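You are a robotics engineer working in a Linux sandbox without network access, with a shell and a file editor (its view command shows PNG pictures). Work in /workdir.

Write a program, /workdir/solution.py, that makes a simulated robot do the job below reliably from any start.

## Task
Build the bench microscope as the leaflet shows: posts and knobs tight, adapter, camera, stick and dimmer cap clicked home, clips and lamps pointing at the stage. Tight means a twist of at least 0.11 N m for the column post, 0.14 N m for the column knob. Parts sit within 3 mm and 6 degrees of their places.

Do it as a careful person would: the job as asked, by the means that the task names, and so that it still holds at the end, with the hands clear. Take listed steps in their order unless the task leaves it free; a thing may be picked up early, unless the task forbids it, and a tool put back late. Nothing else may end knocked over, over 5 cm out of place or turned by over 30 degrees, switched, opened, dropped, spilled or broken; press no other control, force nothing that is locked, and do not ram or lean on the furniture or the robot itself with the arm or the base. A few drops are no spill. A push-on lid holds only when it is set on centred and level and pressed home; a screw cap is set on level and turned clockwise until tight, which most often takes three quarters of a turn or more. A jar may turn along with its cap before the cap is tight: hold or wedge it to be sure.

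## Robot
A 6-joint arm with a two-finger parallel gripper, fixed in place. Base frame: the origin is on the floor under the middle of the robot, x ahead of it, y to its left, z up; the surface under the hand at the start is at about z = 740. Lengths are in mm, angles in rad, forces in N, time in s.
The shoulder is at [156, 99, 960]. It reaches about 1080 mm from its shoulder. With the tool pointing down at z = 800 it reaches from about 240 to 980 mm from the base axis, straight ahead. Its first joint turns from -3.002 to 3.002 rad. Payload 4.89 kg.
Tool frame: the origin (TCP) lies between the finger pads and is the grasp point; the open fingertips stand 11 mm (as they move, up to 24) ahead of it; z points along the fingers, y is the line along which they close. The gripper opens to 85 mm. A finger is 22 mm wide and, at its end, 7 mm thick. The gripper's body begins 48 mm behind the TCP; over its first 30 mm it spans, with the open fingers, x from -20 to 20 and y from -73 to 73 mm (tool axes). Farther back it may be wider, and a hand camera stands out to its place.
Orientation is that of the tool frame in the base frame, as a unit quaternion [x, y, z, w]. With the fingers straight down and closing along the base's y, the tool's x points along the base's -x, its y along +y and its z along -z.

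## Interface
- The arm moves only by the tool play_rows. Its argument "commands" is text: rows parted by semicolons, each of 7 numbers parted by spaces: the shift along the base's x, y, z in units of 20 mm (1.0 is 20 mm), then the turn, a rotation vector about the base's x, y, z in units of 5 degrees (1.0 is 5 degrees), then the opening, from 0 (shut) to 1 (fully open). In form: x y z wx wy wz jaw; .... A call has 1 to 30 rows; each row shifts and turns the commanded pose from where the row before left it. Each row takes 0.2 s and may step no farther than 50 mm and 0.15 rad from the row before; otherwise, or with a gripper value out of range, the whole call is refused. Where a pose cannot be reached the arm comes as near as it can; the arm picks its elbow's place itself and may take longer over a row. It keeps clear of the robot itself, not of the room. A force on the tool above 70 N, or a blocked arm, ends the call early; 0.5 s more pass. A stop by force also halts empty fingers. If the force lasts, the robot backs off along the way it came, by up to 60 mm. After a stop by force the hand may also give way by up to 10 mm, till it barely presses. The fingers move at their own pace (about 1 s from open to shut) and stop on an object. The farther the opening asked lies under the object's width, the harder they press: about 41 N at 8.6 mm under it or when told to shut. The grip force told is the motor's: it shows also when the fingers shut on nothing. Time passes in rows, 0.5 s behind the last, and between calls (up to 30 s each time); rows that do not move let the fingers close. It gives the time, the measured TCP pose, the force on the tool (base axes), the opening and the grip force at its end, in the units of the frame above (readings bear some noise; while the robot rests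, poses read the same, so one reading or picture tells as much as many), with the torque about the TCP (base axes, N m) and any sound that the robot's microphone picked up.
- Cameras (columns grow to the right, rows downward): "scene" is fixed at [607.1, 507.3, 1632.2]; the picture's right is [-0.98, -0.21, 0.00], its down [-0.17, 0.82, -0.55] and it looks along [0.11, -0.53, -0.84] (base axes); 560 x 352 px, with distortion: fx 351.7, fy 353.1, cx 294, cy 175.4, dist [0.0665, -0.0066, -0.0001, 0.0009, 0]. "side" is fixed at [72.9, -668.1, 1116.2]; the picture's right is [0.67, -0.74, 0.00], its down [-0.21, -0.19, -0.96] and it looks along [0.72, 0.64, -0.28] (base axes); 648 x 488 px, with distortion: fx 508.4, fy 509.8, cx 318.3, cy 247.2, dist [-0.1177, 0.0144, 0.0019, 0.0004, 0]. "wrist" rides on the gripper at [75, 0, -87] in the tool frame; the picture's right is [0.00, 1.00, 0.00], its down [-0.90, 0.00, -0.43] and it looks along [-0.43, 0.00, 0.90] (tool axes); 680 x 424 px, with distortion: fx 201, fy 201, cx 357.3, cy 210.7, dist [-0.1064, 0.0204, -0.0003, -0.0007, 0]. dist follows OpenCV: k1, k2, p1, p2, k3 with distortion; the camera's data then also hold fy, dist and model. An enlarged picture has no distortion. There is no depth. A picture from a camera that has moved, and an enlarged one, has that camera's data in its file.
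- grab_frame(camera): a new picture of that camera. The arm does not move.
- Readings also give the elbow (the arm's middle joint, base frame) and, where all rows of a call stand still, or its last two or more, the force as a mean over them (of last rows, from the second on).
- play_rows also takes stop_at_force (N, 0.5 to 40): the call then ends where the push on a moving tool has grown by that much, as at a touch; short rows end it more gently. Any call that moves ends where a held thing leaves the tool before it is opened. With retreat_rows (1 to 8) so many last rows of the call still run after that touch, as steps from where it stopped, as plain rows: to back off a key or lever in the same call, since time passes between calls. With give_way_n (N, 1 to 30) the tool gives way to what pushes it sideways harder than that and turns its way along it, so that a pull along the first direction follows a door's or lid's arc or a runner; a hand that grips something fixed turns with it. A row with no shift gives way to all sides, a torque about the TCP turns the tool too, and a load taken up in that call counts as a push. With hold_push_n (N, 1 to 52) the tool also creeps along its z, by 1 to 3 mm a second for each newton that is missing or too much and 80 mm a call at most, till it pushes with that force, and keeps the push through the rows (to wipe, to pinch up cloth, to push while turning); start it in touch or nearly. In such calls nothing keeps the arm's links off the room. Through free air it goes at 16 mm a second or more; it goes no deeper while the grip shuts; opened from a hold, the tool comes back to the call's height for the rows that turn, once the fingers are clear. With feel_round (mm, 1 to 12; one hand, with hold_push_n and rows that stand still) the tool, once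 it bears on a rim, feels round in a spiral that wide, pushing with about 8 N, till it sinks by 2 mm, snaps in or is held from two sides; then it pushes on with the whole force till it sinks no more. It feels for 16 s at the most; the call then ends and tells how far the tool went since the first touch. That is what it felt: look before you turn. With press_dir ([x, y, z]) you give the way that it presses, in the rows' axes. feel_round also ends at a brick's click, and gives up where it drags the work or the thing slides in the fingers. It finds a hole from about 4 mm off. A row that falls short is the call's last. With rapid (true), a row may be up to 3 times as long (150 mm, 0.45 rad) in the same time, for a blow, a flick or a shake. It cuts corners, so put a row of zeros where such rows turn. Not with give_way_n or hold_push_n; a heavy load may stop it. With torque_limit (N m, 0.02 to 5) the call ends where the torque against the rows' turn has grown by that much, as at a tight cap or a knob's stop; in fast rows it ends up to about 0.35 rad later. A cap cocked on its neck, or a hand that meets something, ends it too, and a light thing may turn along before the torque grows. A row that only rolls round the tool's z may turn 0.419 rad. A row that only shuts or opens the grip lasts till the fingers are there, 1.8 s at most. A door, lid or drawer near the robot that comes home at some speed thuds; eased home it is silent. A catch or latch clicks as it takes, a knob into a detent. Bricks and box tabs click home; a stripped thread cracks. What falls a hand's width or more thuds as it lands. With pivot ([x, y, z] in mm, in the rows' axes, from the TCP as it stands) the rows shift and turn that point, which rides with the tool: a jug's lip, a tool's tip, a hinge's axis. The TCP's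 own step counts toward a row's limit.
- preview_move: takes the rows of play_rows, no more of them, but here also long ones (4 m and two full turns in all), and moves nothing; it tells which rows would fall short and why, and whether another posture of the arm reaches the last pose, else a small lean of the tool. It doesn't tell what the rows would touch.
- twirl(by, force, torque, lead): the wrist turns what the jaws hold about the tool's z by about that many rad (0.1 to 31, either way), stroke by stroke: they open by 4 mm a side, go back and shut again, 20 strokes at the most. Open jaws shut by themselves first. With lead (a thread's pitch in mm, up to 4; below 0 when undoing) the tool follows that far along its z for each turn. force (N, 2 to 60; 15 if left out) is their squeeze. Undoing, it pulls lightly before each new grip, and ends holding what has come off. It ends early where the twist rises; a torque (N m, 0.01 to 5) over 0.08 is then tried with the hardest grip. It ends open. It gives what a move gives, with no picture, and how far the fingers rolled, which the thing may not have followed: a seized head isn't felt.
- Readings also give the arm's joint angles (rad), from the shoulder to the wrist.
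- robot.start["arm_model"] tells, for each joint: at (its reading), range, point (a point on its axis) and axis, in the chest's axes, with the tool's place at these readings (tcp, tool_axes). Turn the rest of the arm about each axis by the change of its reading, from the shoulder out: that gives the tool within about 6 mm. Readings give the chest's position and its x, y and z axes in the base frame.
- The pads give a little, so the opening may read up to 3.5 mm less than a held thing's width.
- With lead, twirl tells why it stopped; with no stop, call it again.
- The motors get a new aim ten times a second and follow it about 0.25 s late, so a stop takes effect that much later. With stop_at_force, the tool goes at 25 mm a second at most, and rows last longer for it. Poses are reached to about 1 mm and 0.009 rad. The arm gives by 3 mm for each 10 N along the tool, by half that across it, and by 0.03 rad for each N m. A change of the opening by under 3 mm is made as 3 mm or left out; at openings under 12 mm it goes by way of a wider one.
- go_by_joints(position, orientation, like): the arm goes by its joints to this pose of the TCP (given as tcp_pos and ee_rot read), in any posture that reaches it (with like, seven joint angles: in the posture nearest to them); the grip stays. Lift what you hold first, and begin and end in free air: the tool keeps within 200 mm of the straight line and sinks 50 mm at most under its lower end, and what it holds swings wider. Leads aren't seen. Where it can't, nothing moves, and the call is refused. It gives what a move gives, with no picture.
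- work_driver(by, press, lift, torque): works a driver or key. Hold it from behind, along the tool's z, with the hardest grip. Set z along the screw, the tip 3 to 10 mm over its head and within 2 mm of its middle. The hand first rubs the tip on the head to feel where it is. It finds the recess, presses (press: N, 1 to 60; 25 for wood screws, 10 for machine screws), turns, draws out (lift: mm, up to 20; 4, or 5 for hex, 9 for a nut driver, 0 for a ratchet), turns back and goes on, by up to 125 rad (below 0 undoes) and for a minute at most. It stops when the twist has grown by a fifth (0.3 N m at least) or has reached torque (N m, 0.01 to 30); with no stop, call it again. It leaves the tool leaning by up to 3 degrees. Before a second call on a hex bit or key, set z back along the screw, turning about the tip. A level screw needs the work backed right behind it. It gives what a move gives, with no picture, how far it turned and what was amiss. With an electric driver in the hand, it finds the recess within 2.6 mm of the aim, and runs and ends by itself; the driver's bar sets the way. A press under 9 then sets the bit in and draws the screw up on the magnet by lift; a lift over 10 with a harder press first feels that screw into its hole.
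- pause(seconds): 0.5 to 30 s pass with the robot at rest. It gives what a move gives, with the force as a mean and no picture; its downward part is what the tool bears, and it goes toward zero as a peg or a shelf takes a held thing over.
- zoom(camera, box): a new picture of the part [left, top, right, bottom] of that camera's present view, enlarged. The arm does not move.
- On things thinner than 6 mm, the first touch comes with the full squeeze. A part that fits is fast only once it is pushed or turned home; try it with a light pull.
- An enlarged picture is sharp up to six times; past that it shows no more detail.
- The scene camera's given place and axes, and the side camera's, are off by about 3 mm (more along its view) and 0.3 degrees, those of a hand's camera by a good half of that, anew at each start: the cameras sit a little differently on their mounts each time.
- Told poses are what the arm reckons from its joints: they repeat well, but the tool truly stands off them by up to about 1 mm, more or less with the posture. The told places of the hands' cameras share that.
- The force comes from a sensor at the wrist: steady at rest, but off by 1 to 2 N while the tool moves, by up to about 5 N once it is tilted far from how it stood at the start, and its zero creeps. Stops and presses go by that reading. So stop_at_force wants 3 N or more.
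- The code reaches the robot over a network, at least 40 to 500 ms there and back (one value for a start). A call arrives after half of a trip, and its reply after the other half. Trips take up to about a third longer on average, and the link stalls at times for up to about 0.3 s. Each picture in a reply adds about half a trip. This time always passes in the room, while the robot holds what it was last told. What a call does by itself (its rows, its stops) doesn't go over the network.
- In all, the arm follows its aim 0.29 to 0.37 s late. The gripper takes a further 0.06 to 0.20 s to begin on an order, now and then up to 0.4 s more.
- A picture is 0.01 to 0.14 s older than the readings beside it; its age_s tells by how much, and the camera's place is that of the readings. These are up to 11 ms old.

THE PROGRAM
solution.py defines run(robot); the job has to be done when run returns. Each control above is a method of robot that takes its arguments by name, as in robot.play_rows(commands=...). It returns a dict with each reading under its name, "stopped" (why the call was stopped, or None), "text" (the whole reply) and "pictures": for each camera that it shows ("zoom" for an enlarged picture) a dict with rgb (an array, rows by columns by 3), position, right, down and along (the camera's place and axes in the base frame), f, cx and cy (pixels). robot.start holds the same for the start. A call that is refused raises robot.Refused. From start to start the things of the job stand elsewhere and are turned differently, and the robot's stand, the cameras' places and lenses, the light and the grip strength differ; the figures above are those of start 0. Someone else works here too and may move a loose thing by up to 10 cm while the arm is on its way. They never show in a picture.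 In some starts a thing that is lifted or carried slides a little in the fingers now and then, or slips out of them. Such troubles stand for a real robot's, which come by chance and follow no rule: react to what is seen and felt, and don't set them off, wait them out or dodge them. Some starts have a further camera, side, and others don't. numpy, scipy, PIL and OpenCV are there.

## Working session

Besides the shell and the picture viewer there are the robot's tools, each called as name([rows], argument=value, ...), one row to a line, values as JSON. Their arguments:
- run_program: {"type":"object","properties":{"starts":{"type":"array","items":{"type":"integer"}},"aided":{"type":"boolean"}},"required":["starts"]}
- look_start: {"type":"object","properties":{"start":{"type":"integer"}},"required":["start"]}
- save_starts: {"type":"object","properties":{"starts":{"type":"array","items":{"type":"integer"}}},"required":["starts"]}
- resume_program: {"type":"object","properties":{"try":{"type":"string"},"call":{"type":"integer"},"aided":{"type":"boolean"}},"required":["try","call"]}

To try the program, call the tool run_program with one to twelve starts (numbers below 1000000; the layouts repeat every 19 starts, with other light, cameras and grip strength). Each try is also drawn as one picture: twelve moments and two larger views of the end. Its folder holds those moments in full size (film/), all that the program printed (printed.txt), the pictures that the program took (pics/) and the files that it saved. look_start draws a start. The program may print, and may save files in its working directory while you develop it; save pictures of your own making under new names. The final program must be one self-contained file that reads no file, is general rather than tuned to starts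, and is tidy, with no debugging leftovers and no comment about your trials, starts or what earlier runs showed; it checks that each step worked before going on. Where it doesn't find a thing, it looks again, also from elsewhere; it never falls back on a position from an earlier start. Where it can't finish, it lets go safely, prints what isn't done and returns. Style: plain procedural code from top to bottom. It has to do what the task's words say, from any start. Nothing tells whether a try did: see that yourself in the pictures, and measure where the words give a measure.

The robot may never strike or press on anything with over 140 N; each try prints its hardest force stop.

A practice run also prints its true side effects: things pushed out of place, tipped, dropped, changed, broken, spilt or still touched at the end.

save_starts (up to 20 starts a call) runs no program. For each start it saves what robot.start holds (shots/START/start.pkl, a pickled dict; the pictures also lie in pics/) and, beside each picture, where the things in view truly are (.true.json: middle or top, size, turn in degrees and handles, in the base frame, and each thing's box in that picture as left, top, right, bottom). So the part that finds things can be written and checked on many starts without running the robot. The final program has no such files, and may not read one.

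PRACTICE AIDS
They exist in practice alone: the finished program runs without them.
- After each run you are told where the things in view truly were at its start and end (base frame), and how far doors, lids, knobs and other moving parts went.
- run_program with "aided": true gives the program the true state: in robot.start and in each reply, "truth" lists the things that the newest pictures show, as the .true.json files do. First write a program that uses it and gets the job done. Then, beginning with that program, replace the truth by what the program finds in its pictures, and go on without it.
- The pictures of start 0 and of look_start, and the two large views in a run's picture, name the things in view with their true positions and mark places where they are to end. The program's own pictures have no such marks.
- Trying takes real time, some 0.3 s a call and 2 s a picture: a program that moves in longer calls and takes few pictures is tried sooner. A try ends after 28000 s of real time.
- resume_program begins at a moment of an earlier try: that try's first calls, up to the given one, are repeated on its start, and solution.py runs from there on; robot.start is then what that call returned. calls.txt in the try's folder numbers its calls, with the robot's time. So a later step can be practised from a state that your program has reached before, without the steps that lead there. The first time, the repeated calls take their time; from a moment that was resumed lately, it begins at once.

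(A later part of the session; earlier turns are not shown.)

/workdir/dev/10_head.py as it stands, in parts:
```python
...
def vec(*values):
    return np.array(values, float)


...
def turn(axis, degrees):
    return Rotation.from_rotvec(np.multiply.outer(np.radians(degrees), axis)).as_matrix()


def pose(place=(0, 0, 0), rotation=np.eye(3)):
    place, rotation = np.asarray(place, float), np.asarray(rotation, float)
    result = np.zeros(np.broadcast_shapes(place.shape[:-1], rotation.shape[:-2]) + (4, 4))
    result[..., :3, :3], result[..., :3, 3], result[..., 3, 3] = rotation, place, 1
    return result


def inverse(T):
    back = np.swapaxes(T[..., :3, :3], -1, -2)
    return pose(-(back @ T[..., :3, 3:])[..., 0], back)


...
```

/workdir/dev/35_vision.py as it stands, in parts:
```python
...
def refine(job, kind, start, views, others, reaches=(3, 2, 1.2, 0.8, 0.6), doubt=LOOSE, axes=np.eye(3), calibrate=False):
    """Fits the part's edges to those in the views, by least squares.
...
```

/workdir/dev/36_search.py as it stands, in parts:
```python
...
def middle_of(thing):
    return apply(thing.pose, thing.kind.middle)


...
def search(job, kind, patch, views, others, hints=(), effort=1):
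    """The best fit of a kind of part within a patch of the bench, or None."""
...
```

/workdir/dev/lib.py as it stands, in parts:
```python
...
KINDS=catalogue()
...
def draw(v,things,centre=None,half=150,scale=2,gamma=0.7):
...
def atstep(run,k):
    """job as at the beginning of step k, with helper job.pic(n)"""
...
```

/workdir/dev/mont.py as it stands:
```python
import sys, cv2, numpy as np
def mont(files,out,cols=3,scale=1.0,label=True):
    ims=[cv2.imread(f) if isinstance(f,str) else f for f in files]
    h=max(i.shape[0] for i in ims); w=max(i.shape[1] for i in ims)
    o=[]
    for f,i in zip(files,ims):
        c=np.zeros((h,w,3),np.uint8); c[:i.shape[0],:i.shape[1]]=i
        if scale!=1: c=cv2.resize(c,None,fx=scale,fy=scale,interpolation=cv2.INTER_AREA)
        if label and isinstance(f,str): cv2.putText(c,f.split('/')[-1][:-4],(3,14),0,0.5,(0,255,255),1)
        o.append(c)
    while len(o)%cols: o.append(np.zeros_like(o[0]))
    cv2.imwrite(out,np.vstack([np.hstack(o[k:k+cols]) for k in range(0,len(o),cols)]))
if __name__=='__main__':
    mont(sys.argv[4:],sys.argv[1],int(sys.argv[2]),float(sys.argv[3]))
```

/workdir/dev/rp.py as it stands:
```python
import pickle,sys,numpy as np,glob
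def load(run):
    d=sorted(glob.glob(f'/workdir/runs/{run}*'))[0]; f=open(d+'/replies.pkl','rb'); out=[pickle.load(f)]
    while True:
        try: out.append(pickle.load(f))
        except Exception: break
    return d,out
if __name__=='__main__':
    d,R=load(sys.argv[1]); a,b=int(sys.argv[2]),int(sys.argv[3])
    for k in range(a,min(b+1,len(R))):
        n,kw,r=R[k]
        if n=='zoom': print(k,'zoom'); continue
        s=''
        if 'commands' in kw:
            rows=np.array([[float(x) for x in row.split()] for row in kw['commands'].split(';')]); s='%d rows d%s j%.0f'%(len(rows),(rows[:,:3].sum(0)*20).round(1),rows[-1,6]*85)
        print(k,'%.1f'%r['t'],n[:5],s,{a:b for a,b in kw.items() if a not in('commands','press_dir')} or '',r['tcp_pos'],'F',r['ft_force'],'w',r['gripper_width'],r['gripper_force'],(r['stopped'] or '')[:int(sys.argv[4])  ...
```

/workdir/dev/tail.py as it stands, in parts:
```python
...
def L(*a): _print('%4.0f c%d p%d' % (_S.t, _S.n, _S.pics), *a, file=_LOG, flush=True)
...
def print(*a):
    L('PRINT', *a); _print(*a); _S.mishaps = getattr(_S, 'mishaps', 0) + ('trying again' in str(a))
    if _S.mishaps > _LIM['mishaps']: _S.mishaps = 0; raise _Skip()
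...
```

View /tmp/a.png

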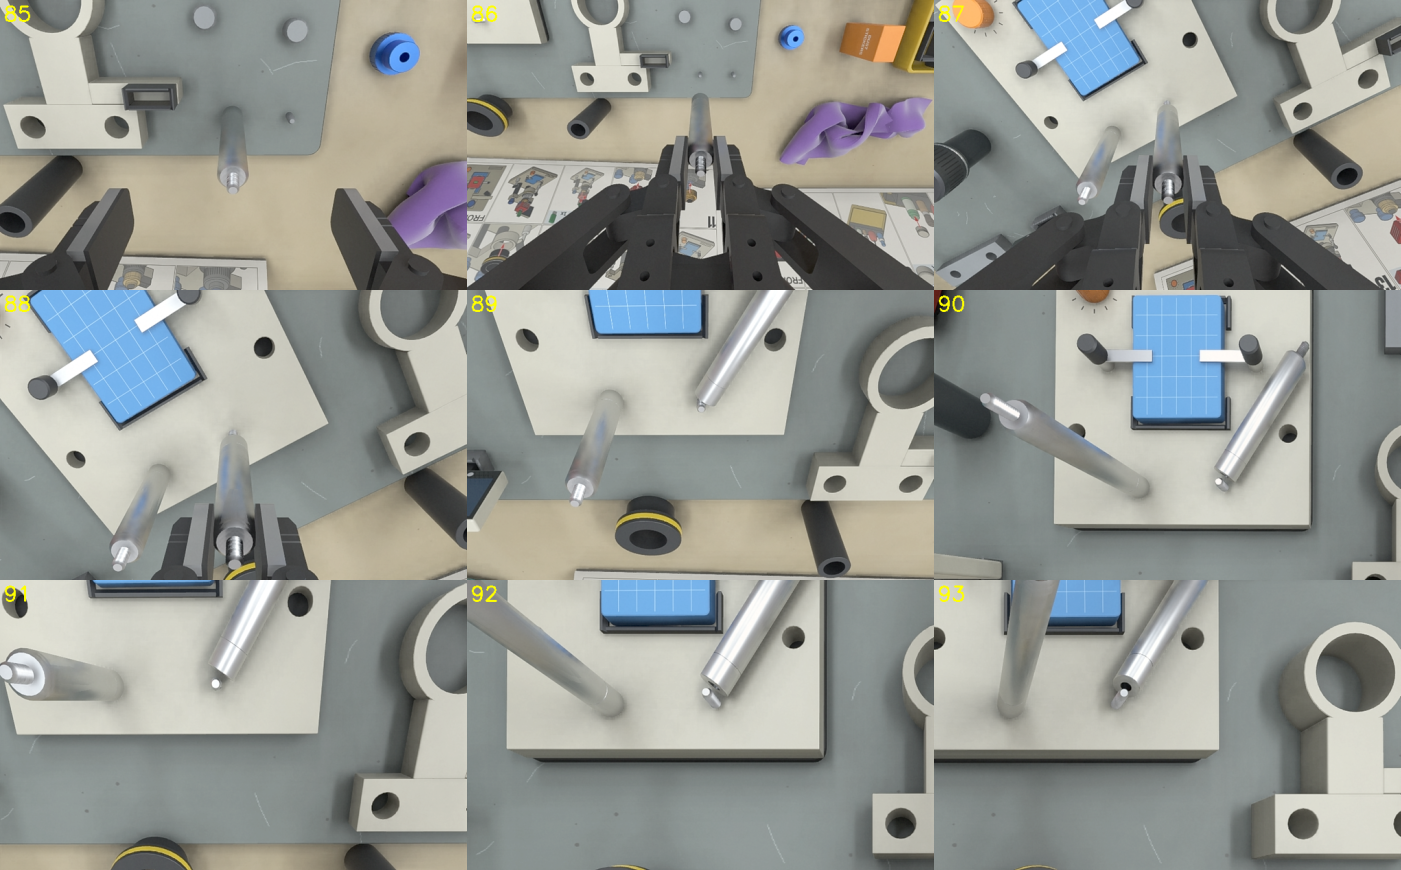

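```bash
cd /workdir/dev; export OMP_NUM_THREADS=1 OPENBLAS_NUM_THREADS=1; python rp.py 037_start112 287 305 | cut -c1-190; cat > e.py <<'E'
from lib import *
job=atstep('037_start112',5); K=KINDS['column post']; ims=[]
for n in (86,87):
    v=job.pic(n); axes=job.tool[:3,:3]; row=[]
    for s in range(11,30,2):
        g=pose((0,0,88+s),turn(X,180))
        f=refine(job,K,job.tool@g,[v],[],(2,1.2,0.8,0.6),vec(1,0.3,1.5,0.4,3,0.4),axes); G=inverse(job.tool)@f.pose
        print(n,s,'q%.2f e%.2f s%.2f'%(f.quality,f.edges,f.shown),G[:3,3].round(1),G[:3,2].round(3))
        if s in (17,25): row.append(draw(v,[f],middle_of(f),300,3))
    ims.append(np.hstack(row))
cv2.imwrite('/tmp/a.png',np.vstack(ims))
E
python e.py
```

```text
287 539.1 play_ 1 rows d[0. 0. 0.] j0  [704.7, 155.8, 837.7] F [0.4, 1.1, 1.1] w 16.0 39.1 
288 541.2 play_ 7 rows d[ 0.  0. 16.] j0 {'stop_at_force': 8} [704.8, 156.1, 854.2] F [1.1, 1.2, 1.5] w 16.0 22.2 
289 543.1 play_ 6 rows d[  0.    0.  104.4] j0  [704.1, 156.0, 957.6] F [0.6, 1.1, -2.3] w 16.0 39.1 
290 zoom
291 544.5 play_ 2 rows d[ 0.   0.  25.1] j0  [704.1, 155.9, 983.1] F [1.3, 1.0, -1.8] w 16.0 38.1 
292 547.1 play_ 10 rows d[-6.730e+01 -2.483e+02 -2.000e-01] j0  [637.4, -92.3, 982.5] F [0.8, 2.1, -1.5] w 16.0 39.1 
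293 550.8 play_ 15 rows d[  0.2   0.  -64.2] j0 {'stop_at_force': 4.5} [636.8, -92.2, 918.1] F [1.3, 1.4, -1.3] w 16.0 38.4 
294 551.9 play_ 2 rows d[ 0.5 -0.  -7.8] j0 {'stop_at_force': 4.5} [638.0, -92.4, 910.2] F [0.8, 1.9, -0.5] w 16.0 38.6 
295 zoom
296 zoom
297 553.4 play_ 2 rows d[ 0.  -0.2 -7.9] j0 {'stop_at_force': 4.5} [638.2, -92.6, 902.3] F [0.7, 1.9, -1.3] w 16.0 38.8 
298 554.5 play_ 2 rows d[-0.1 -0.  -7. ] j0 {'stop_at_force': 4.5} [638.0, -92.8, 895.8] F [0.6, 1.5, -1.2] w 16.0 39.2 
299 556.6 play_ 7 rows d[ 0.  0. -8.] j0 {'stop_at_force': 4.5} [637.9, -92.6, 887.3] F [1.2, 1.2, -0.6] w 16.0 38.6 
300 557.5 play_ 1 rows d[ 0.  0. -3.] j0 {'stop_at_force': 4.5} [638.0, -92.8, 884.9] F [1.7, 1.0, -0.8] w 16.0 39.1 
301 558.9 play_ 5 rows d[ 0.  0. -5.] j0 {'stop_at_force': 4.5} [638.0, -92.7, 884.3] F [1.4, 1.0, 0.5] w 16.0 38.7 stopped in row 4: the force on
302 560.0 play_ 1 rows d[0. 0. 0.] j27  [638.0, -92.7, 884.3] F [1.2, 1.0, 0.3] w 26.9 0.0 
303 561.0 play_ 2 rows d[ 0.  0. 12.] j27  [638.1, -92.8, 896.1] F [1.2, 2.1, -0.9] w 26.9 0.1 
304 561.9 play_ 1 rows d[ 0.   0.  14.8] j27  [637.6, -92.4, 910.6] F [1.5, 1.7, -0.4] w 26.9 0.1 
305 564.5 play_ 9 rows d[-15.    0.4  36.4] j85  [622.6, -91.9, 947.7] F [0.8, 0.7, -0.7] w 85.1 0.0 
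86 11 q0.74 e0.85 s0.73 [ 1.1 -0.2 99.6] [-0.022  0.002 -1.   ]
86 13 q0.71 e0.90 s0.75 [  0.3  -0.3 101.7] [-0.007  0.003 -1.   ]
86 15 q0.81 e0.92 s0.76 [ -0.4  -0.3 103.8] [ 0.007  0.004 -1.   ]
86 17 q0.83 e0.94 s0.78 [ -0.6  -0.3 104.8] [ 0.003  0.004 -1.   ]
86 19 q0.78 e0.90 s0.79 [ -1.2  -0.3 106.7] [ 0.014  0.004 -1.   ]
86 21 q0.78 e0.90 s0.80 [ -1.5  -0.3 108. ] [ 0.016  0.004 -1.   ]
86 23 q0.75 e0.87 s0.82 [ -2.2  -0.3 109.9] [ 0.028  0.003 -1.   ]
86 25 q0.78 e0.86 s0.82 [ -2.7  -0.3 111.8] [ 0.038  0.003 -0.999]
86 27 q0.67 e0.75 s0.84 [ -0.9  -0.3 114.9] [ 0.011  0.003 -1.   ]
86 29 q0.61 e0.73 s0.87 [ -0.7  -0.2 116.8] [ 0.005  0.003 -1.   ]
87 11 q0.60 e0.73 s0.74 [ 1.3 -0.3 99.3] [-0.024  0.002 -1.   ]
87 13 q0.60 e0.77 s0.75 [  0.8  -0.3 101.1] [-0.017  0.002 -1.   ]
87 15 q0.67 e0.82 s0.76 [-1.000e-01 -3.000e-01  1.037e+02] [ 0.004  0.002 -1.   ]
87 17 q0.65 e0.83 s0.78 [ -0.2  -0.3 104.7] [-0.     0.002 -1.   ]
87 19 q0.66 e0.81 s0.79 [ -0.8  -0.3 106.6] [ 0.011  0.002 -1.   ]
87 21 q0.66 e0.79 s0.81 [ -1.3  -0.3 108.2] [ 0.017  0.002 -1.   ]
87 23 q0.72 e0.80 s0.82 [ -1.9  -0.3 110.1] [ 0.028  0.002 -1.   ]
87 25 q0.59 e0.70 s0.84 [ -0.   -0.3 112.5] [-0.006  0.002 -1.   ]
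87 27 q0.61 e0.69 s0.85 [ -0.6  -0.3 114.8] [ 0.009  0.002 -1.   ]
87 29 q0.57 e0.69 s0.88 [ -1.8  -0.3 117.4] [ 0.035  0.002 -0.999]
```

View /tmp/a.png

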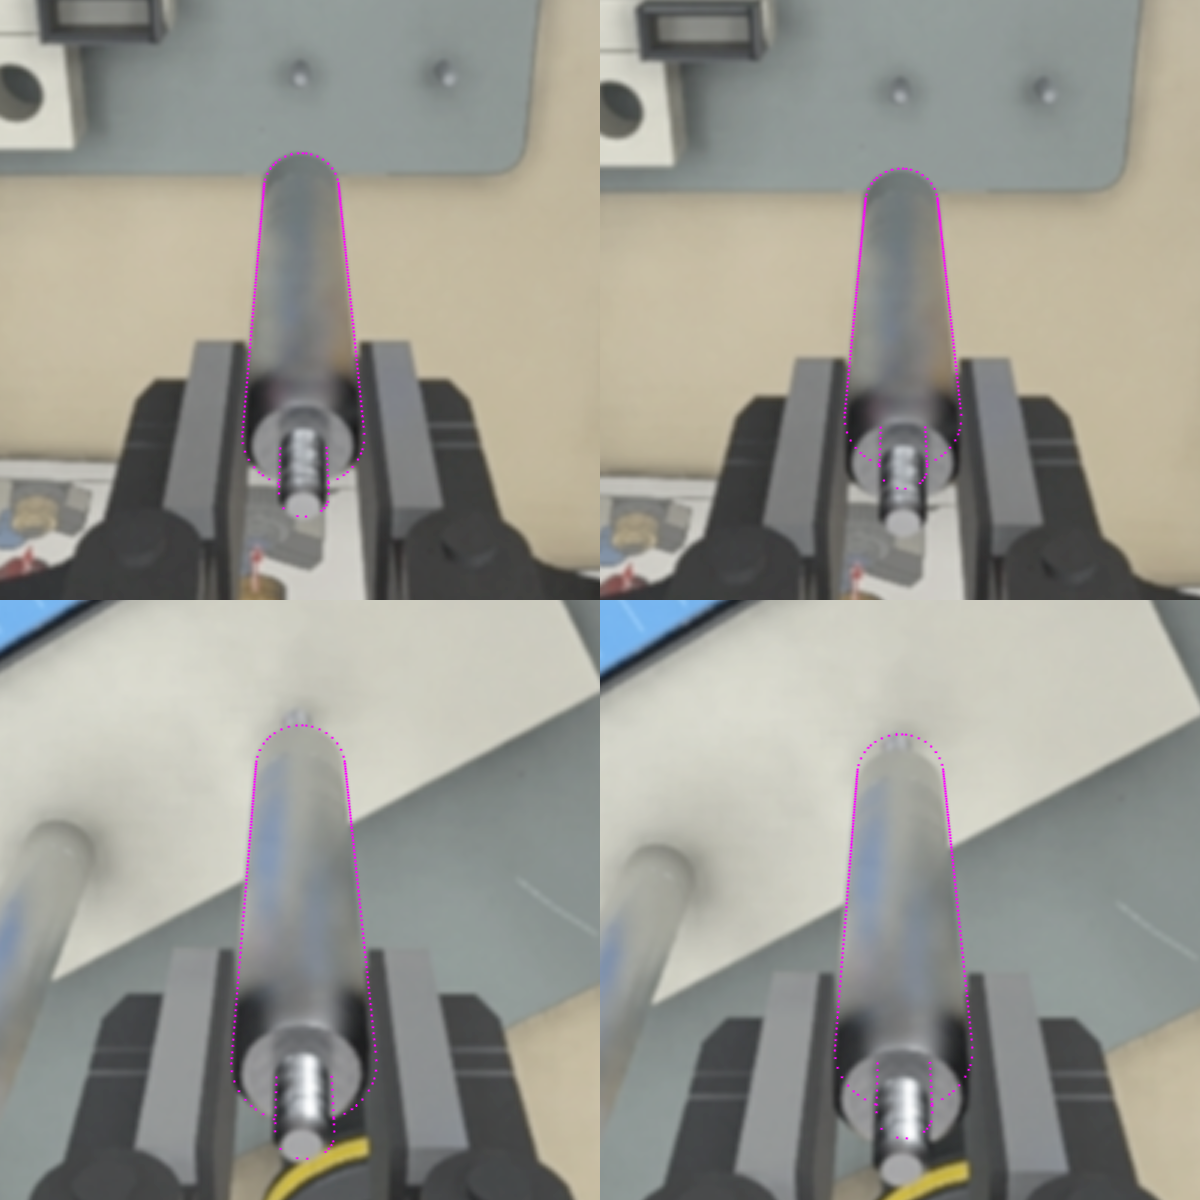

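```bash
cd /workdir/dev; cat > slips.py <<'E'
import glob,re,sys
out=[]
for d in sorted(glob.glob('/workdir/runs/02[0123]_start*')+glob.glob('/workdir/runs/03[5-9]_start*')+glob.glob('/workdir/runs/04*_start*')):
    try: L=open(d+'/log.txt').read().split('\n')
    except OSError: continue
    for i,l in enumerate(L):
        m=re.search(r'== STEP (\d+) (.*?) cpu',l)
        if m: step,name=int(m.group(1)),m.group(2)
        m=re.search(r'plan \S+ cost \S+ w(\d+) lean (\d+) open \S+ tilt (\S+) at \[(.*?)\] to (.*)',l)
        if m: plan=m.groups()
        if ' picked ' in l: first=True
        m=re.search(r'c(\d+) p(\d+) grip SLIP w (\S+) (.*?) \[(.*?)\] \[(.*?)\]',l)
        if m and first:
            first=False; nxt=''
            for k in L[i+1:]:
                if ' sink ' in k or 'PRINT' in k or 'inspect' in k: nxt=re.sub(r' F .*','',' '.join(k.split()[3:]))[:48]; break
            sl=[float(x) for x in m.group(5).split()]; sw=[float(x) for x in m.group(6).split()]
            out.append((d.split('/')[-1],step,name,int(m.group(1)),int(m.group(2)),plan[0],sl,sw,nxt))
if __name__=='__main__':
    for o in sorted(out,key=lambda o:o[2]): print(o[0].replace('_start',':'),o[2].split()[-1],'p%d w%s'%o[4:6],'x%.0f z%.0f sw%.0f'%(o[6][0],o[6][2],o[7][1]),o[8].replace('inspect ',''))
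E
python slips.py
```

```text
020:51 adapter p190 w34 x0 z1 sw0 sink True off [ 0.6 -0.8 0.6]
020:55 adapter p187 w34 x0 z-0 sw0 sink True off [-0.1 -0.4 -2.5]
022:75 adapter p185 w34 x-2 z0 sw3 sink True off [-0.6 -0.3 -1.3]
022:72 camera p254 w50 x0 z7 sw-1 sink True off [ 0.5 0. -0.8]
035:92 camera p207 w50 x-0 z8 sw-1 sink True off [ 0.4 -0.6 -0. ]
035:93 camera p231 w50 x-0 z5 sw-1 sink True off [ 0.8 -0.5 -0.3]
035:94 camera p221 w50 x0 z4 sw-1 sink True off [-0.2 -0.3 0.1]
036:100 camera p189 w50 x-0 z-1 sw0 sink True off [ 0. -0.5 0.8]
036:101 camera p229 w50 x2 z4 sw-0 sink True off [-0.3 -0.3 0.5]
037:111 camera p204 w50 x-1 z18 sw-7 sink False off [-1.5 -1.7 6. ]
037:115 camera p269 w50 x-0 z6 sw1 sink True off [ 0.1 -0. -0.5]
020:53 knob p150 w28 x0 z4 sw0 sink True off [0.5 0.1 3.6]
021:63 knob p199 w28 x-2 z1 sw-2 sink True off [ 1. -0.1 2.9]
021:66 knob p178 w28 x-0 z-0 sw0 True 0.67 (26.2 164.8 -9.0 t72 y-141) mo
022:70 knob p211 w20 x-1 z-1 sw1 True 0.65 (71.5 178.9 -3.9 t90 y50) move
036:101 post p112 w16 x-1 z7 sw-0 sink True off [ 2. -0.8 2. ]
036:102 post p150 w16 x-0 z19 sw-0 sink True off [0.3 0.2 0.2]
037:112 post p86 w16 x-2 z25 sw-2 sink True off [-0. -0.1 4. ]
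021:66 cap p36 w22 x-3 z2 sw-10 sink True off [-0.3 0.5 -5. ]
036:101 cap p36 w22 x-1 z1 sw-5 sink True off [-0.6 -0.2 -0.5]
021:66 arm p160 w32 x-1 z-1 sw-1 sink True off [-0. -0.3 0.7]
020:53 monitor p222 w12 x-0 z15 sw-1 sink True off [-0.3 -0.8 -0.6]
021:60 monitor p201 w12 x1 z16 sw2 sink True off [-0.7 0.4 0.5]
022:69 monitor p267 w12 x0 z3 sw-0 sink True off [-0. 0.4 0.6]
022:72 monitor p266 w12 x-0 z5 sw-1 sink True off [ 0. -0.2 -0.9]
023:82 monitor p212 w12 x-1 z7 sw-1 sink True off [-0.1 -0.7 -0.4]
036:99 monitor p270 w12 x-1 z6 sw-1 sink True off [ 0. -0.3 -0. ]
021:62 light p226 w44 x1 z1 sw0 True 0.57 (-21.0 -204.9 1.8 t71 y92) mov
022:74 light p172 w58 x3 z-1 sw15 PRINT ring light: the ring light has slid too fa
023:85 light p170 w58 x1 z4 sw0 sink True off [ 0.1 -0.1 -0.2]
035:91 light p199 w58 x-1 z0 sw-0 sink True off [-0.2 -0.2 -0.3]
037:109 light p210 w58 x-0 z4 sw-0 sink True off [ 0.2 -0.3 -0.1]
020:56 lamp p128 w18 x-2 z2 sw0 sink True off [-0.2 0.6 -1.3]
021:58 lamp p149 w16 x-0 z1 sw-1 sink True off [-1.2 1.2 -0.4]
021:59 lamp p108 w16 x-2 z0 sw-2 sink True off [ 0.4 0.2 -0.4]
021:63 lamp p155 w18 x1 z3 sw3 sink True off [ 0.1 0.4 -0. ]
021:63 lamp p168 w16 x-0 z0 sw-0 sink True off [ 0.3 -0.3 -0.5]
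021:64 lamp p128 w18 x-1 z2 sw1 sink True off [-0.2 -0.2 -0.9]
021:66 lamp p118 w18 x-1 z2 sw0 sink True off [ 0.3 -0.1 -0.6]
022:69 lamp p144 w18 x-1 z2 sw2 sink True off [ 0.3 -0.3 -1.1]
022:77 lamp p156 w18 x-1 z2 sw2 sink True off [ 0.2 -0.1 -0.9]
023:78 lamp p144 w18 x-1 z1 sw1 sink True off [ 0.7 -0.1 0.6]
023:80 lamp p129 w18 x1 z-1 sw-4 sink True off [-0.7 -1.1 0. ]
023:85 lamp p107 w16 x-6 z8 sw-17 sink True off [-1.4 -0.1 -1.6]
035:88 lamp p118 w16 x-1 z1 sw-0 sink True off [ 0.5 0.2 -1.2]
035:92 lamp p130 w16 x-10 z13 sw-18 sink True off [ 0.1 0.1 -0.3]
035:94 lamp p128 w16 x-2 z2 sw-3 sink False off [-1.5 -2.2 8.3]
036:101 lamp p157 w16 x3 z5 sw5 sink True off [-0.1 -0.6 -0.1]
036:105 lamp p157 w18 x-0 z-1 sw-0 True 0.58 (19.0 261.0 -8.9 t92 y142) mov
037:115 lamp p190 w16 x-2 z0 sw-2 sink True off [-0.2 -0.7 -0.2]
020:54 tube p114 w26 x-4 z4 sw5 sink False off [-0.3 -1.7 77.9]
021:58 tube p130 w26 x-0 z21 sw-0 sink True off [-0.4 -0.6 -0.4]
022:73 tube p146 w26 x-3 z2 sw4 sink False off [ 0.2 -0.8 64.2]
035:95 tube p168 w26 x4 z1 sw2 sink True off [-0.1 -0.4 -1.2]
020:48 clip p69 w13 x-1 z-2 sw-0 sink True off [-0.2 0.2 0.8]
020:49 clip p74 w13 x-0 z2 sw1 sink True off [-0.4 -0.2 -0.2]
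020:52 clip p60 w13 x-1 z0 sw-1 sink True off [ 1. -0.4 0.3]
021:62 clip p94 w13 x-2 z0 sw-2 sink True off [ 0.8 -0.3 0. ]
021:67 clip p92 w0 x-2 z-12 sw-18 PRINT stage clip: the stage clip has slid too fa
022:68 clip p60 w13 x-0 z-2 sw0 sink True off [-0.1 -0. 0.9]
022:69 clip p65 w31 x-2 z4 sw-8 True 0.59 (-110.9 -256.5 -11.3 t90 y84) 
022:69 clip p73 w13 x-0 z-2 sw1 sink True off [ 0.2 -0.1 0.8]
022:76 clip p53 w13 x2 z-1 sw1 sink True off [0.1 0.1 0.7]
022:77 clip p69 w31 x0 z-5 sw10 PRINT stage clip: the stage clip has slid too fa
023:80 clip p59 w13 x-1 z1 sw2 sink True off [ 0.1 -0.4 0. ]
023:84 clip p69 w13 x-2 z-0 sw-1 sink True off [0.7 0.3 1. ]
035:88 clip p71 w13 x-0 z-2 sw-2 sink True off [0.4 0. 1. ]
035:90 clip p60 w13 x-1 z-2 sw1 sink True off [-0.1 -0.4 1.5]
035:90 clip p76 w13 x1 z0 sw-0 sink True off [-0.1 0.2 0.1]
035:92 clip p69 w13 x-5 z4 sw0 sink True off [-1. -0.4 -0.1]
035:96 clip p75 w13 x-1 z-1 sw-1 sink True off [ 0.4 -0.2 0.8]
036:100 clip p63 w13 x-2 z-0 sw-3 sink True off [-1.2 0.3 0.2]
036:101 clip p64 w13 x-1 z-2 sw-1 sink True off [-1.1 0.2 1.1]
036:102 clip p88 w13 x-0 z1 sw2 sink True off [ 0.5 0.4 -0.5]
036:104 clip p54 w13 x-2 z0 sw0 sink True off [ 0.3 0.2 -0. ]
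036:98 clip p68 w13 x1 z0 sw-0 sink True off [-0.5 0.3 0.5]
037:108 clip p60 w31 x-2 z5 sw-8 True 0.66 (-21.2 -238.8 -11.2 t90 y44) m
037:108 clip p68 w13 x-0 z-0 sw-1 sink True off [0.2 0.1 0.3]
037:109 clip p91 w13 x-0 z-1 sw-9 sink True off [-0.6 -0.5 1.1]
037:110 clip p83 w13 x-2 z1 sw-0 sink True off [ 0.4 -0.1 0.3]
037:115 clip p127 w0 x0 z2 sw2 True 0.64 (-58.0 -205.2 -14.5 t81 y24) m
021:62 plate p74 w60 x-1 z4 sw-2 sink True off [0.1 0.2 0.2]
036:101 plate p47 w60 x-0 z4 sw-1 sink True off [-0.3 -0.1 -0.1]
021:61 stick p215 w17 x-1 z2 sw-2 sink True off [-0.1 -0.3 0.6]
021:62 stick p282 w17 x-1 z0 sw-2 PRINT stick: the stick slipped out of the finger
020:53 lens p183 w32 x-0 z2 sw3 True 0.72 (70.6 -198.7 -2.2 t83 y-11) mo
037:110 lens p216 w42 x-3 z2 sw-2 sink True off [ 0.4 -0.5 1.5]
```

```bash
cd /workdir/dev; ls; wc -l [0-9]*.py; cat 70_work.py
```

```text
10_head.py
20_solids.py
30_parts.py
35_vision.py
36_search.py
40_arm.py
45_room.py
50_move.py
55_look.py
60_grasp.py
70_work.py
bak
build.sh
cal.pkl
cal0.pkl
cs.pkl
cs.py
cs2.py
cu.py
dimfit.py
dims.py
drops.py
e.py
e0.py
e1.py
ed.py
exp.py
geo.py
gt.py
lg.sh
lib.py
limits.txt
m1.py
m2.py
m3.py
m4.py
mont.py
old_solids.py
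ortho.py
prof.py
pv.py
resume.txt
rp.py
sinks.py
slips.py
sm.sh
t1.py
t2.py
t3.py
t4.py
t5.py
t6.py
t7.py
tail.py
tops.py
tri.py
x0.py
x1.py
    89 10_head.py
   136 20_solids.py
   202 30_parts.py
   249 35_vision.py
   140 36_search.py
    49 40_arm.py
   119 45_room.py
   141 50_move.py
   258 55_look.py
   239 60_grasp.py
   409 70_work.py
  2031 total
# ---------------------------------------------------------------- the leaflet

def leaflet(kinds):
    """The steps in order. Each part goes at a place on another, which it first meets at the height of the mouth."""
    steps = []

    def add(name, on, at, mouth, yaw=0, twist=0, clicks=False, swivels=False, sag=0):
        steps.append(Record(kind=kinds[name], on=kinds[on], at=at, mouth=mouth, yaw=yaw, twist=twist, clicks=clicks,
                            swivels=swivels, sag=sag, part=None, fast=False, done=False))

    add('dimmer cap', 'base', SHAFT, 10, clicks=True)
    add('stage plate', 'base', STAGE, 2)
    for at in CLIP_HOLES:
        add('stage clip', 'base', at - 10 * Z, 10, heading(STAGE - at), swivels=True)
    for at in STUDS:
        add('column post', 'base', at, 12, twist=0.16)
    for at in STUDS:
        add('spacer tube', 'base', at, 93)
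    for at in LAMP_HOLES:
        add('side lamp', 'base', at - 11 * Z, 11, heading(STAGE - at), swivels=True)
    add('lens arm', 'base', sum(STUDS) / 2 + 74 * Z, 19, sag=4)
    for at in STUDS:
        add('column knob', 'base', at + 94 * Z, 11, twist=0.2)
    add('ring light', 'lens arm', ARM_RING, 20)
    add('zoom lens', 'ring light', -13 * Z, 45)
    add('adapter', 'zoom lens', 77 * Z, 10, clicks=True)
    add('camera', 'adapter', 14.6 * Z, 7, clicks=True)
    add('monitor', 'lens arm', ARM_SLOT, 14)
    add('stick', 'camera', 35.2 * Z, 6.5, clicks=True)
    return steps


def work_order(steps):
    """The steps, with second looks at the parts that sit loosely: before the lens arm covers them, and at the end."""
    names = [step.kind.name for step in steps]
    arm, swivelling = names.index('lens arm'), [step for step in steps if step.swivels]
    return steps[:arm] + swivelling[:-1] + steps[arm:] + swivelling + [steps[names.index('monitor')]]


def support_of(job, step):
    return next(thing for thing in job.things if thing.kind is step.on)


def goal_of(job, step):
    support = support_of(job, step)
    bearing = heading((support if support.kind.period else job.base).pose[:3, 0])
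    return pose(apply(support.pose, step.at), turn(Z, bearing + step.yaw))


def misfit(job, step, place):
    """How far a pose is from the step's goal: sideways (beyond a socket's play) and upward in mm, in tilt and in turn."""
    off = inverse(goal_of(job, step)) @ place
    if step.kind.reversible and off[2, 2] < 0:
        off = off @ pose(2 * step.kind.middle, turn(X, 180))
    yaw = wrapped(heading(off[:3, 0]), step.kind.period) if step.kind.period else 0
    aside = max(np.linalg.norm(off[:2, 3]) - 2 * (step.mouth > 5), 0)
    return aside, off[2, 3], angle_between(off[:3, 2], Z), yaw


def engaged(job, step, place):
    """Whether a part at this pose has entered its place."""
    aside, up, tilt, yaw = misfit(job, step, place)
    return aside < 3 and -3 < up < max(step.mouth - 2, 1.5) and tilt < 9 + step.sag and (step.swivels or abs(yaw) < 9)


def at_home(job, step, place, slack):
    """Whether a part at this pose is in its place, within a share of what is allowed."""
    aside, up, tilt, yaw = misfit(job, step, place)
    if step.twist or step.clicks:
        return step.fast and aside < 6 and abs(up) < 4.5 and tilt < 20
    return math.hypot(aside, up) < 3 * slack and abs(yaw) < 6 * slack and tilt < 4.5 + step.sag


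# ---------------------------------------------------------------- handling parts

ATTEMPTS = 20
BEARING_NOTHING = ('stage clip', 'side lamp', 'dimmer cap', 'monitor')


def pick(job, thing, plan):
    """Takes hold of a part, after a last look that it is still there."""
    hover(job, plan.place @ plan.grasp)
    view = picture_of(job, middle_of(thing), 1.2 * thing.kind.radius)
    seen = refine(job, thing.kind, plan.place, [view], others_than(job, thing), (2, 1.5, 1, 0.7), vec(0.8, 0.8, 0.2, 0.5, 0.5, 1))
    if seen.shown > 0.3 and seen.quality < 0.5 * thing.belief:
        job.stale = True
        raise Mishap(f'the {thing.kind.name} is no longer where it was')
    tool = seen.pose @ plan.grasp
    job.failures.append(tool)
    set_jaw(job, plan.opening)
    if not come_down(job, tool, 8) or lower(job, tool, (0, 2)) > 2:
        job.stale = True
        raise Mishap(f'something is in the way of the fingers at the {thing.kind.name}')
    error = apply(inverse(job.tool), tool[:3, 3]) * (1, 0, 1)
    set_jaw(job, 0)
    if not max(0.3, plan.hold.grip.width - 4) < job.width < plan.hold.grip.width + 2:
        job.stale = True
        set_jaw(job, plan.opening)
        raise Mishap(f'the fingers did not close on the {thing.kind.name}')
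    job.failures.pop()
    job.things.remove(thing)
    job.held, thing.grip, thing.pinch = thing, shifted(inverse(plan.grasp), error), plan.hold.grip
    thing.downs, thing.slid = [-job.tool[2, :3]], False


def between_pads(job, places):
    """Whether the pads would still bear on the held part if it were at these poses."""
    pinched = job.held.pinch.touch if abs(job.width - job.held.pinch.width) < 4 else job.held.kind.points
    touch = apply(inverse(job.tool) @ places, spread(pinched, 100))
    return pad_gap(touch[..., 0], touch[..., 2] - fingertip(job.width)).min(-1) < 0.5


def check_grip(job):
    """Looks how the part sits in the fingers, as it may have slid or swung; tells whether it has."""
    thing, axes = job.held, job.tool[:3, :3]
    kind, place, sway = thing.kind, job.tool @ thing.grip, job.step.swivels * vec(0, 0.4, 0, 1.2, 0.5, 1.2)
    view = picture_of(job, apply(place, kind.middle), kind.radius + 12)
    fit = refine(job, kind, place, [view], [], (1.5, 1.2, 0.8, 0.6), vec(0.4, 0.2, 0.4, 0.3, 1, 0.3) + sway, axes)
    slides = np.vstack([np.outer(np.arange(-6, 40, 1.5), unit(down * (1, 0, 1))) for down in thing.downs + [-axes[2]]])
    swings = pose(12 * Z, turn(Y, np.arange(-30, 31, 2.5))) @ pose(-12 * Z)
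    about = pose(thing.pinch.touch.mean(0))
    rolls = about @ pose(rotation=turn(thing.pinch.rolls, np.arange(-15, 16, 3) if job.step.swivels else [0])) @ inverse(about)
    trials = (job.tool @ swings[:, None, None] @ pose(slides)[:, None] @ thing.grip @ rolls).reshape(-1, 4, 4)
    trials = trials[between_pads(job, trials)]
    prepare(view, [])
    trials = distinct(kind, trials[np.argsort(-rate(job, kind, trials, [view], 1.2))[:60]], 2.5, 4)
    doubt = vec(1, 0.3, 1.5, 0.4, 3, 0.4) + sway
    fits = [refine(job, kind, trial, [view], [], (2, 1.2, 0.8, 0.6), doubt, axes) for trial in trials]
    slipped = max(fits, key=lambda other: other.quality * min(other.shown / 0.3, 1) * between_pads(job, other.pose), default=fit)
    has_slipped = slipped.quality > max(1.15 * fit.quality + 0.04, min(1.4 * fit.quality, 0.55)) and between_pads(job, slipped.pose)
    thing.grip, thing.slid = inverse(job.tool) @ (slipped if has_slipped else fit).pose, thing.slid or has_slipped
    return thing.slid


def choose_place(job, plan, targets):
    """After a slip: points the plan at a target that the part can reach as it now sits; tells whether there is one."""
    thing, layers = job.held, room(job)
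    totals = targets.costs + awkwardness(job, targets.poses @ inverse(thing.grip))
    for t in np.argsort(totals)[:min(np.isfinite(totals).sum(), 60)]:
        leaving = fit_hand(job, layers, thing.kind, targets.poses[t], inverse(thing.grip), job.width + 1)
        if leaving:
            plan.target, plan.release = targets.poses[t], leaving[1]
            return True
    return False


def carry(job, plan, targets, height):
    """Lifts the held part and brings it to a height over its target, watching how it sits."""
    for _ in range(4):
        rise(job)
        if check_grip(job):
            if not choose_place(job, plan, choice_of([plan.target, *targets.poses], np.r_[-1, targets.costs])):
                raise Mishap(f'the {job.held.kind.name} has slid too far in the fingers')
            job.held.slid = False
        hover(job, plan.target @ inverse(job.held.grip))
        free = come_down(job, plan.target @ inverse(job.held.grip), height)
        if not check_grip(job) and free:
            return
    job.failures.append(job.tool)
    job.stale = True
    raise Mishap(f'the {job.held.kind.name} cannot be brought to its place')


def sighted(job, step, target):
    """The target, corrected by a look at what the part goes on, taken as the arm now stands."""
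    support, held = support_of(job, step), Record(kind=job.held.kind, pose=job.tool @ job.held.grip)
    view = picture_of(job, apply(support.pose, step.at) + min(step.mouth, 20) * Z, 70 if support.kind.radius > 60 else 35)
    seen = refine(job, support.kind, support.pose, [view], others_than(job, support) + [held], (2, 1.5, 1, 0.7),
                  vec(0.8, 0.8, 0.15, 0.05, 0.05, 0.1))
    if seen.edges < 0.25 and seen.shown > 0.15 and len(job.failures) < 2:
        job.failures.append(job.tool)
        job.stale = True
        raise Mishap(f'the {support.kind.name} is no longer where it was')
    return seen.pose @ inverse(support.pose) @ target if seen.edges > 0.3 else target


def push(job, tool, force):
    """Presses down with a force and eases off again; returns how far the hand then is over a pose."""
    free = job.force[2]
    play(job, [job.aim] * 4, hold_push_n=force, press_dir=[0, 0, -1])
    left = job.tool[2, 3] - tool[2, 3]
    for _ in range(3):
        if job.force[2] > free + 3.5:
            play(job, [shifted(job.aim, 0.38 * (job.force[2] - free) * Z)])
            job.aim = job.tool
    return left


def peck(job, tool, rim, entered):
    """Lifts the held part off the rim and sets it down again at places round about, until it goes in deep enough."""
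    near, far = turn(Z, [0, 180, 60, 240, 120, 300]) @ (1.4 * X), turn(Z, np.arange(15, 1815, 150)) @ (2.7 * X)
    for aside in [*near, *far]:
        job.aim, over = job.tool, shifted(tool, aside + (rim + 2.5) * Z)
        down = line(over, shifted(tool, aside + min(entered - 1, rim - 4) * Z), 0.9)
        play(job, [shifted(job.aim, (over - job.aim)[2, 3] * Z), over, over, *down], stop_at_force=7)
        if job.tool[2, 3] - tool[2, 3] < min(entered + 1, rim - 1.5):
            return True
    return False


def sink(job, step, tool):
    """Lets the held part down into its place, with a push where it stops short; tells whether it is safe to let go."""
    enough = 4.5 if step.twist else -3 if step.clicks else 1.2
    entered = max(step.mouth - 5, 0.68 * step.mouth)
    job.clicked = False
    left = lower(job, tool, (max(step.mouth - 5, 4), 1.2), (4, 3), (-1, 1))
    if left > enough:
        left = push(job, tool, 9)
    if entered < left < step.mouth + 4 and peck(job, tool, left, entered):
        left = lower(job, tool, (4, 2), (-1, 1))
    for force in (20, 28) if step.clicks else (18,):
        if enough < left < entered + 1 and not job.clicked:
            left = push(job, tool, force)
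    step.fast = step.clicks and job.clicked
    safe = entered if step.clicks else max((0.55 if step.twist else 0.45) * step.mouth, 1.4)
    return step.fast or -4 < left < safe and np.linalg.norm(job.tool[:2, 3] - tool[:2, 3]) < 4.5


def screw_home(job, step):
    """Turns the held part until it is tight; tells whether it is."""
    for _ in range(3):
        reply = job.robot.twirl(by=30, torque=step.twist, lead=1)
        note(job, reply)
        job.aim, job.jaw = job.tool, job.width
        if reply['stopped']:
            return 'torque asked for' in reply['text']
    return False


def press_home(job, step, thing):
    """Presses on a push-fit part that is in its place with the shut fingertips, until it clicks."""
    top = vec(*middle_of(thing)[:2], apply(thing.pose, thing.kind.corners)[:, 2].max())
    tools = pose(top + fingertip(0) * Z, turn(Z, np.arange(-90, 91, 30)) @ DOWN)
    tool = tools[np.argmin(awkwardness(job, tools) + crowding(job, room(job, thing), apply(tools, hand_points(0))))]
    hover(job, tool, 0)
    set_jaw(job, 0)
    if not come_down(job, tool, 5) or abs(lower(job, tool, (-4, 1.2))) > 3:
        raise Mishap(f'the fingertips do not find the top of the {thing.kind.name}')
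    job.clicked = False
    for force in (32, 42, 52):
        if not job.clicked:
            push(job, tool, force)
    step.fast = job.clicked or job.tool[2, 3] - tool[2, 3] + misfit(job, step, thing.pose)[1] < 1
    rise(job)


def release(job, place, opening):
    """Opens the fingers, notes where the part was left and draws back."""
    thing, job.held = job.held, None
    thing.pose = place
    job.things.append(thing)
    if job.jaw < opening:
        set_jaw(job, opening)
    go(job, line(job.aim, shifted(job.aim, 12 * Z), 6))
    rise(job)


def finish(job, step, plan):
    """Lets go of a part that has entered its place; one that screws on is first made tight, if it is held from above."""
    place, grip = job.tool @ job.held.grip, job.held.grip
    if step.twist and angle_between(grip[:3, 2], -Z) < 3 and np.linalg.norm(grip[:2, 3]) < 1.5:
        step.fast = screw_home(job, step)
    release(job, pose(plan.target[:3, 3], place[:3, :3]), plan.release)


def install(job, step, plan):
    """Sets the held part, which hovers over its place, into it; where it does not enter, looks at it anew."""
    for _ in range(3):
        tool = sighted(job, step, plan.target) @ inverse(job.held.grip)
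        steer(job, tool, step.mouth + 10, step.mouth + 3)
        if sink(job, step, tool):
            return finish(job, step, plan)
        carry(job, plan, goal_poses(job, step), step.mouth + 18)
    job.failures.append(tool)
    raise Mishap(f'the {step.kind.name} does not go in')


def set_down(job, plan):
    lower(job, plan.target @ inverse(job.held.grip), (6, 4.5), (-4, 1.2))
    release(job, job.tool @ job.held.grip, plan.release)


def move(job, step, thing):
    """Takes a loose part into its place or, if no one grasp does that well, to where it is better to take."""
    targets = goal_poses(job, step)
    plan = direct = plan_move(job, thing, choice_of(levelled(thing.kind, thing.pose)), targets, step)
    if direct is None or direct.cost > FAIR_GRASP + 2:
        detour = plan_detour(job, step, thing)
        if direct is None or detour and max(detour.cost, detour.onward) < direct.cost - 2:
            plan, targets = detour, spun(thing.kind, waiting_poses(job, thing))
    if plan is None:
        job.failures.append(thing.pose)
        job.mirages += [thing] * int(thing.belief < 0.45)
        job.stale = True
        raise Mishap(f'there is no room to take the {thing.kind.name}')
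    pick(job, thing, plan)
    carry(job, plan, targets, step.mouth * (plan is direct) + 18)
    install(job, step, plan) if plan is direct else set_down(job, plan)


def adjust(job, step, thing):
    """Takes a part that has entered its place from above, sets it straight, turns it right and brings it home."""
    place, waist = levelled(thing.kind, thing.pose), step.mouth / 2 * Z
    yaw, straighten = -misfit(job, step, place)[3] * step.swivels, rotation_onto(place[:3, 2], Z)
    target = nudged(place, 0, turn(Z, yaw) @ straighten, waist)
    target[2, 3] = goal_of(job, step)[2, 3]
    plan = plan_move(job, thing, choice_of(place), choice_of(target), step, in_place=True)
    if plan is None:
        raise Mishap(f'there is no room to take the {thing.kind.name} from above')
    pick(job, thing, plan)
    start, pivot = job.aim, pose(apply(job.aim @ thing.grip, waist))
    go(job, pivot @ line(np.eye(4), pose(0.5 * Z, straighten), 1, 0.04) @ inverse(pivot) @ start)
    path = pivot @ pose(rotation=turn(Z, swivel_angles(job, start, yaw))) @ inverse(pivot) @ job.aim
    if yaw and play(job, path, torque_limit=0.3):
        job.failures.append(start)
        go(job, path[:np.argmax(np.sum(path[:, :3, :3] * job.tool[:3, :3], (1, 2))) + 1][::-1])
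    sink(job, step, target @ inverse(thing.grip))
    finish(job, step, plan)


def let_go(job):
    """After a mishap: sets down what is still held and gets clear."""
    try:
        if job.held:
            rise(job)
            check_grip(job)
            kind, plan = job.held.kind, Record(release=min(job.width + 10, 85))
            if not choose_place(job, plan, spun(kind, waiting_poses(job, job.held))):
                place = job.tool @ job.held.grip
                foot = vec(*apply(place, kind.weight)[:2], apply(place, kind.corners)[:, 2].min())
                plan.target = shifted(place, free_spots(job, room(job), 1, kind.radius)[0, :3] - foot)
            hover(job, plan.target @ inverse(job.held.grip))
            come_down(job, plan.target @ inverse(job.held.grip), 18)
            set_down(job, plan)
    except (Mishap, job.robot.Refused):
        if job.held:
            job.held, job.stale = None, True
            lower(job, shifted(job.aim, -300 * Z), (0, 3))
            set_jaw(job, min(job.width + 10, 85))
    play(job, line(job.aim, raised(job, job.aim, job.aim[2, 3] + max(lift_needed(job, job.aim, round(job.jaw)), 5)), 10))


def complete(job, step):
    """Works at a step until the part is seen to be home; tells whether it is."""
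    just_seen = [job.base, *[other.part for other in job.steps if other.done][-1:]]
    thing, slack, pressed = step.part, 0.9 if step.done else 0.65, False
    job.step, job.failures, step.done = step, [], False
    for _ in range(ATTEMPTS):
        try:
            if support_of(job, step) not in just_seen:
                just_seen.append(support_of(job, step))
                inspect(job, just_seen[-1], 2)
            thing = locate(job, step, thing)
            if thing is None:
                return False
            if at_home(job, step, thing.pose, slack):
                step.part, step.done = thing, True
                return True
            step.fast = False
            if not engaged(job, step, thing.pose) or step.mouth < 5 or pressed:
                move(job, step, thing)
                pressed = False
            elif step.clicks:
                press_home(job, step, thing)
                pressed = True
            else:
                slack = 0.9
                adjust(job, step, thing)
        except (Mishap, job.robot.Refused) as trouble:
            print(f'{step.kind.name}: {trouble}; trying again')
            just_seen = [job.base]
            let_go(job)
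    return False


def learn_bench(job):
    """Finds the base plate, the mat and the parts, looking again from elsewhere if need be; tells whether it has."""
    for attempt in range(3):
        try:
            learn_base(job, attempt)
            learn_mat(job, attempt)
            take_stock(job)
            return True
        except (Mishap, job.robot.Refused) as trouble:
            print(f'bench: {trouble}; trying again')
            let_go(job)
    return False


def begin(robot):
    start, kinds = robot.start, catalogue()
    job = Record(robot=robot, arm=read_arm(start), lens=start['pictures']['wrist'], kinds=kinds, steps=leaflet(kinds), step=None,
                 random=np.random.default_rng(0), mount_error=np.eye(4), table=TABLE_GUESS, slabs=[], things=[], views=[],
                 mirages=[], failures=[], holders=None, held=None, jaw=85, clicked=False, stale=False, room=None,
                 map_middle=vec(650, 0), floor=np.full((2 * MAP_HALF).astype(int), TABLE_GUESS + 130, np.float32))
    note(job, start)
    job.aim, job.mount = job.tool, inverse(job.tool) @ camera_pose(job.lens)
    return job


def run(robot):
    job = begin(robot)
    if learn_bench(job):
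        for step in work_order(job.steps):
            if not complete(job, step) and step.kind.name not in BEARING_NOTHING:
                break
    let_go(job)
    missing = [step.kind.name for step in job.steps if not step.done]
    print('Not done: ' + ', '.join(missing) if missing else 'The microscope is built.')
```

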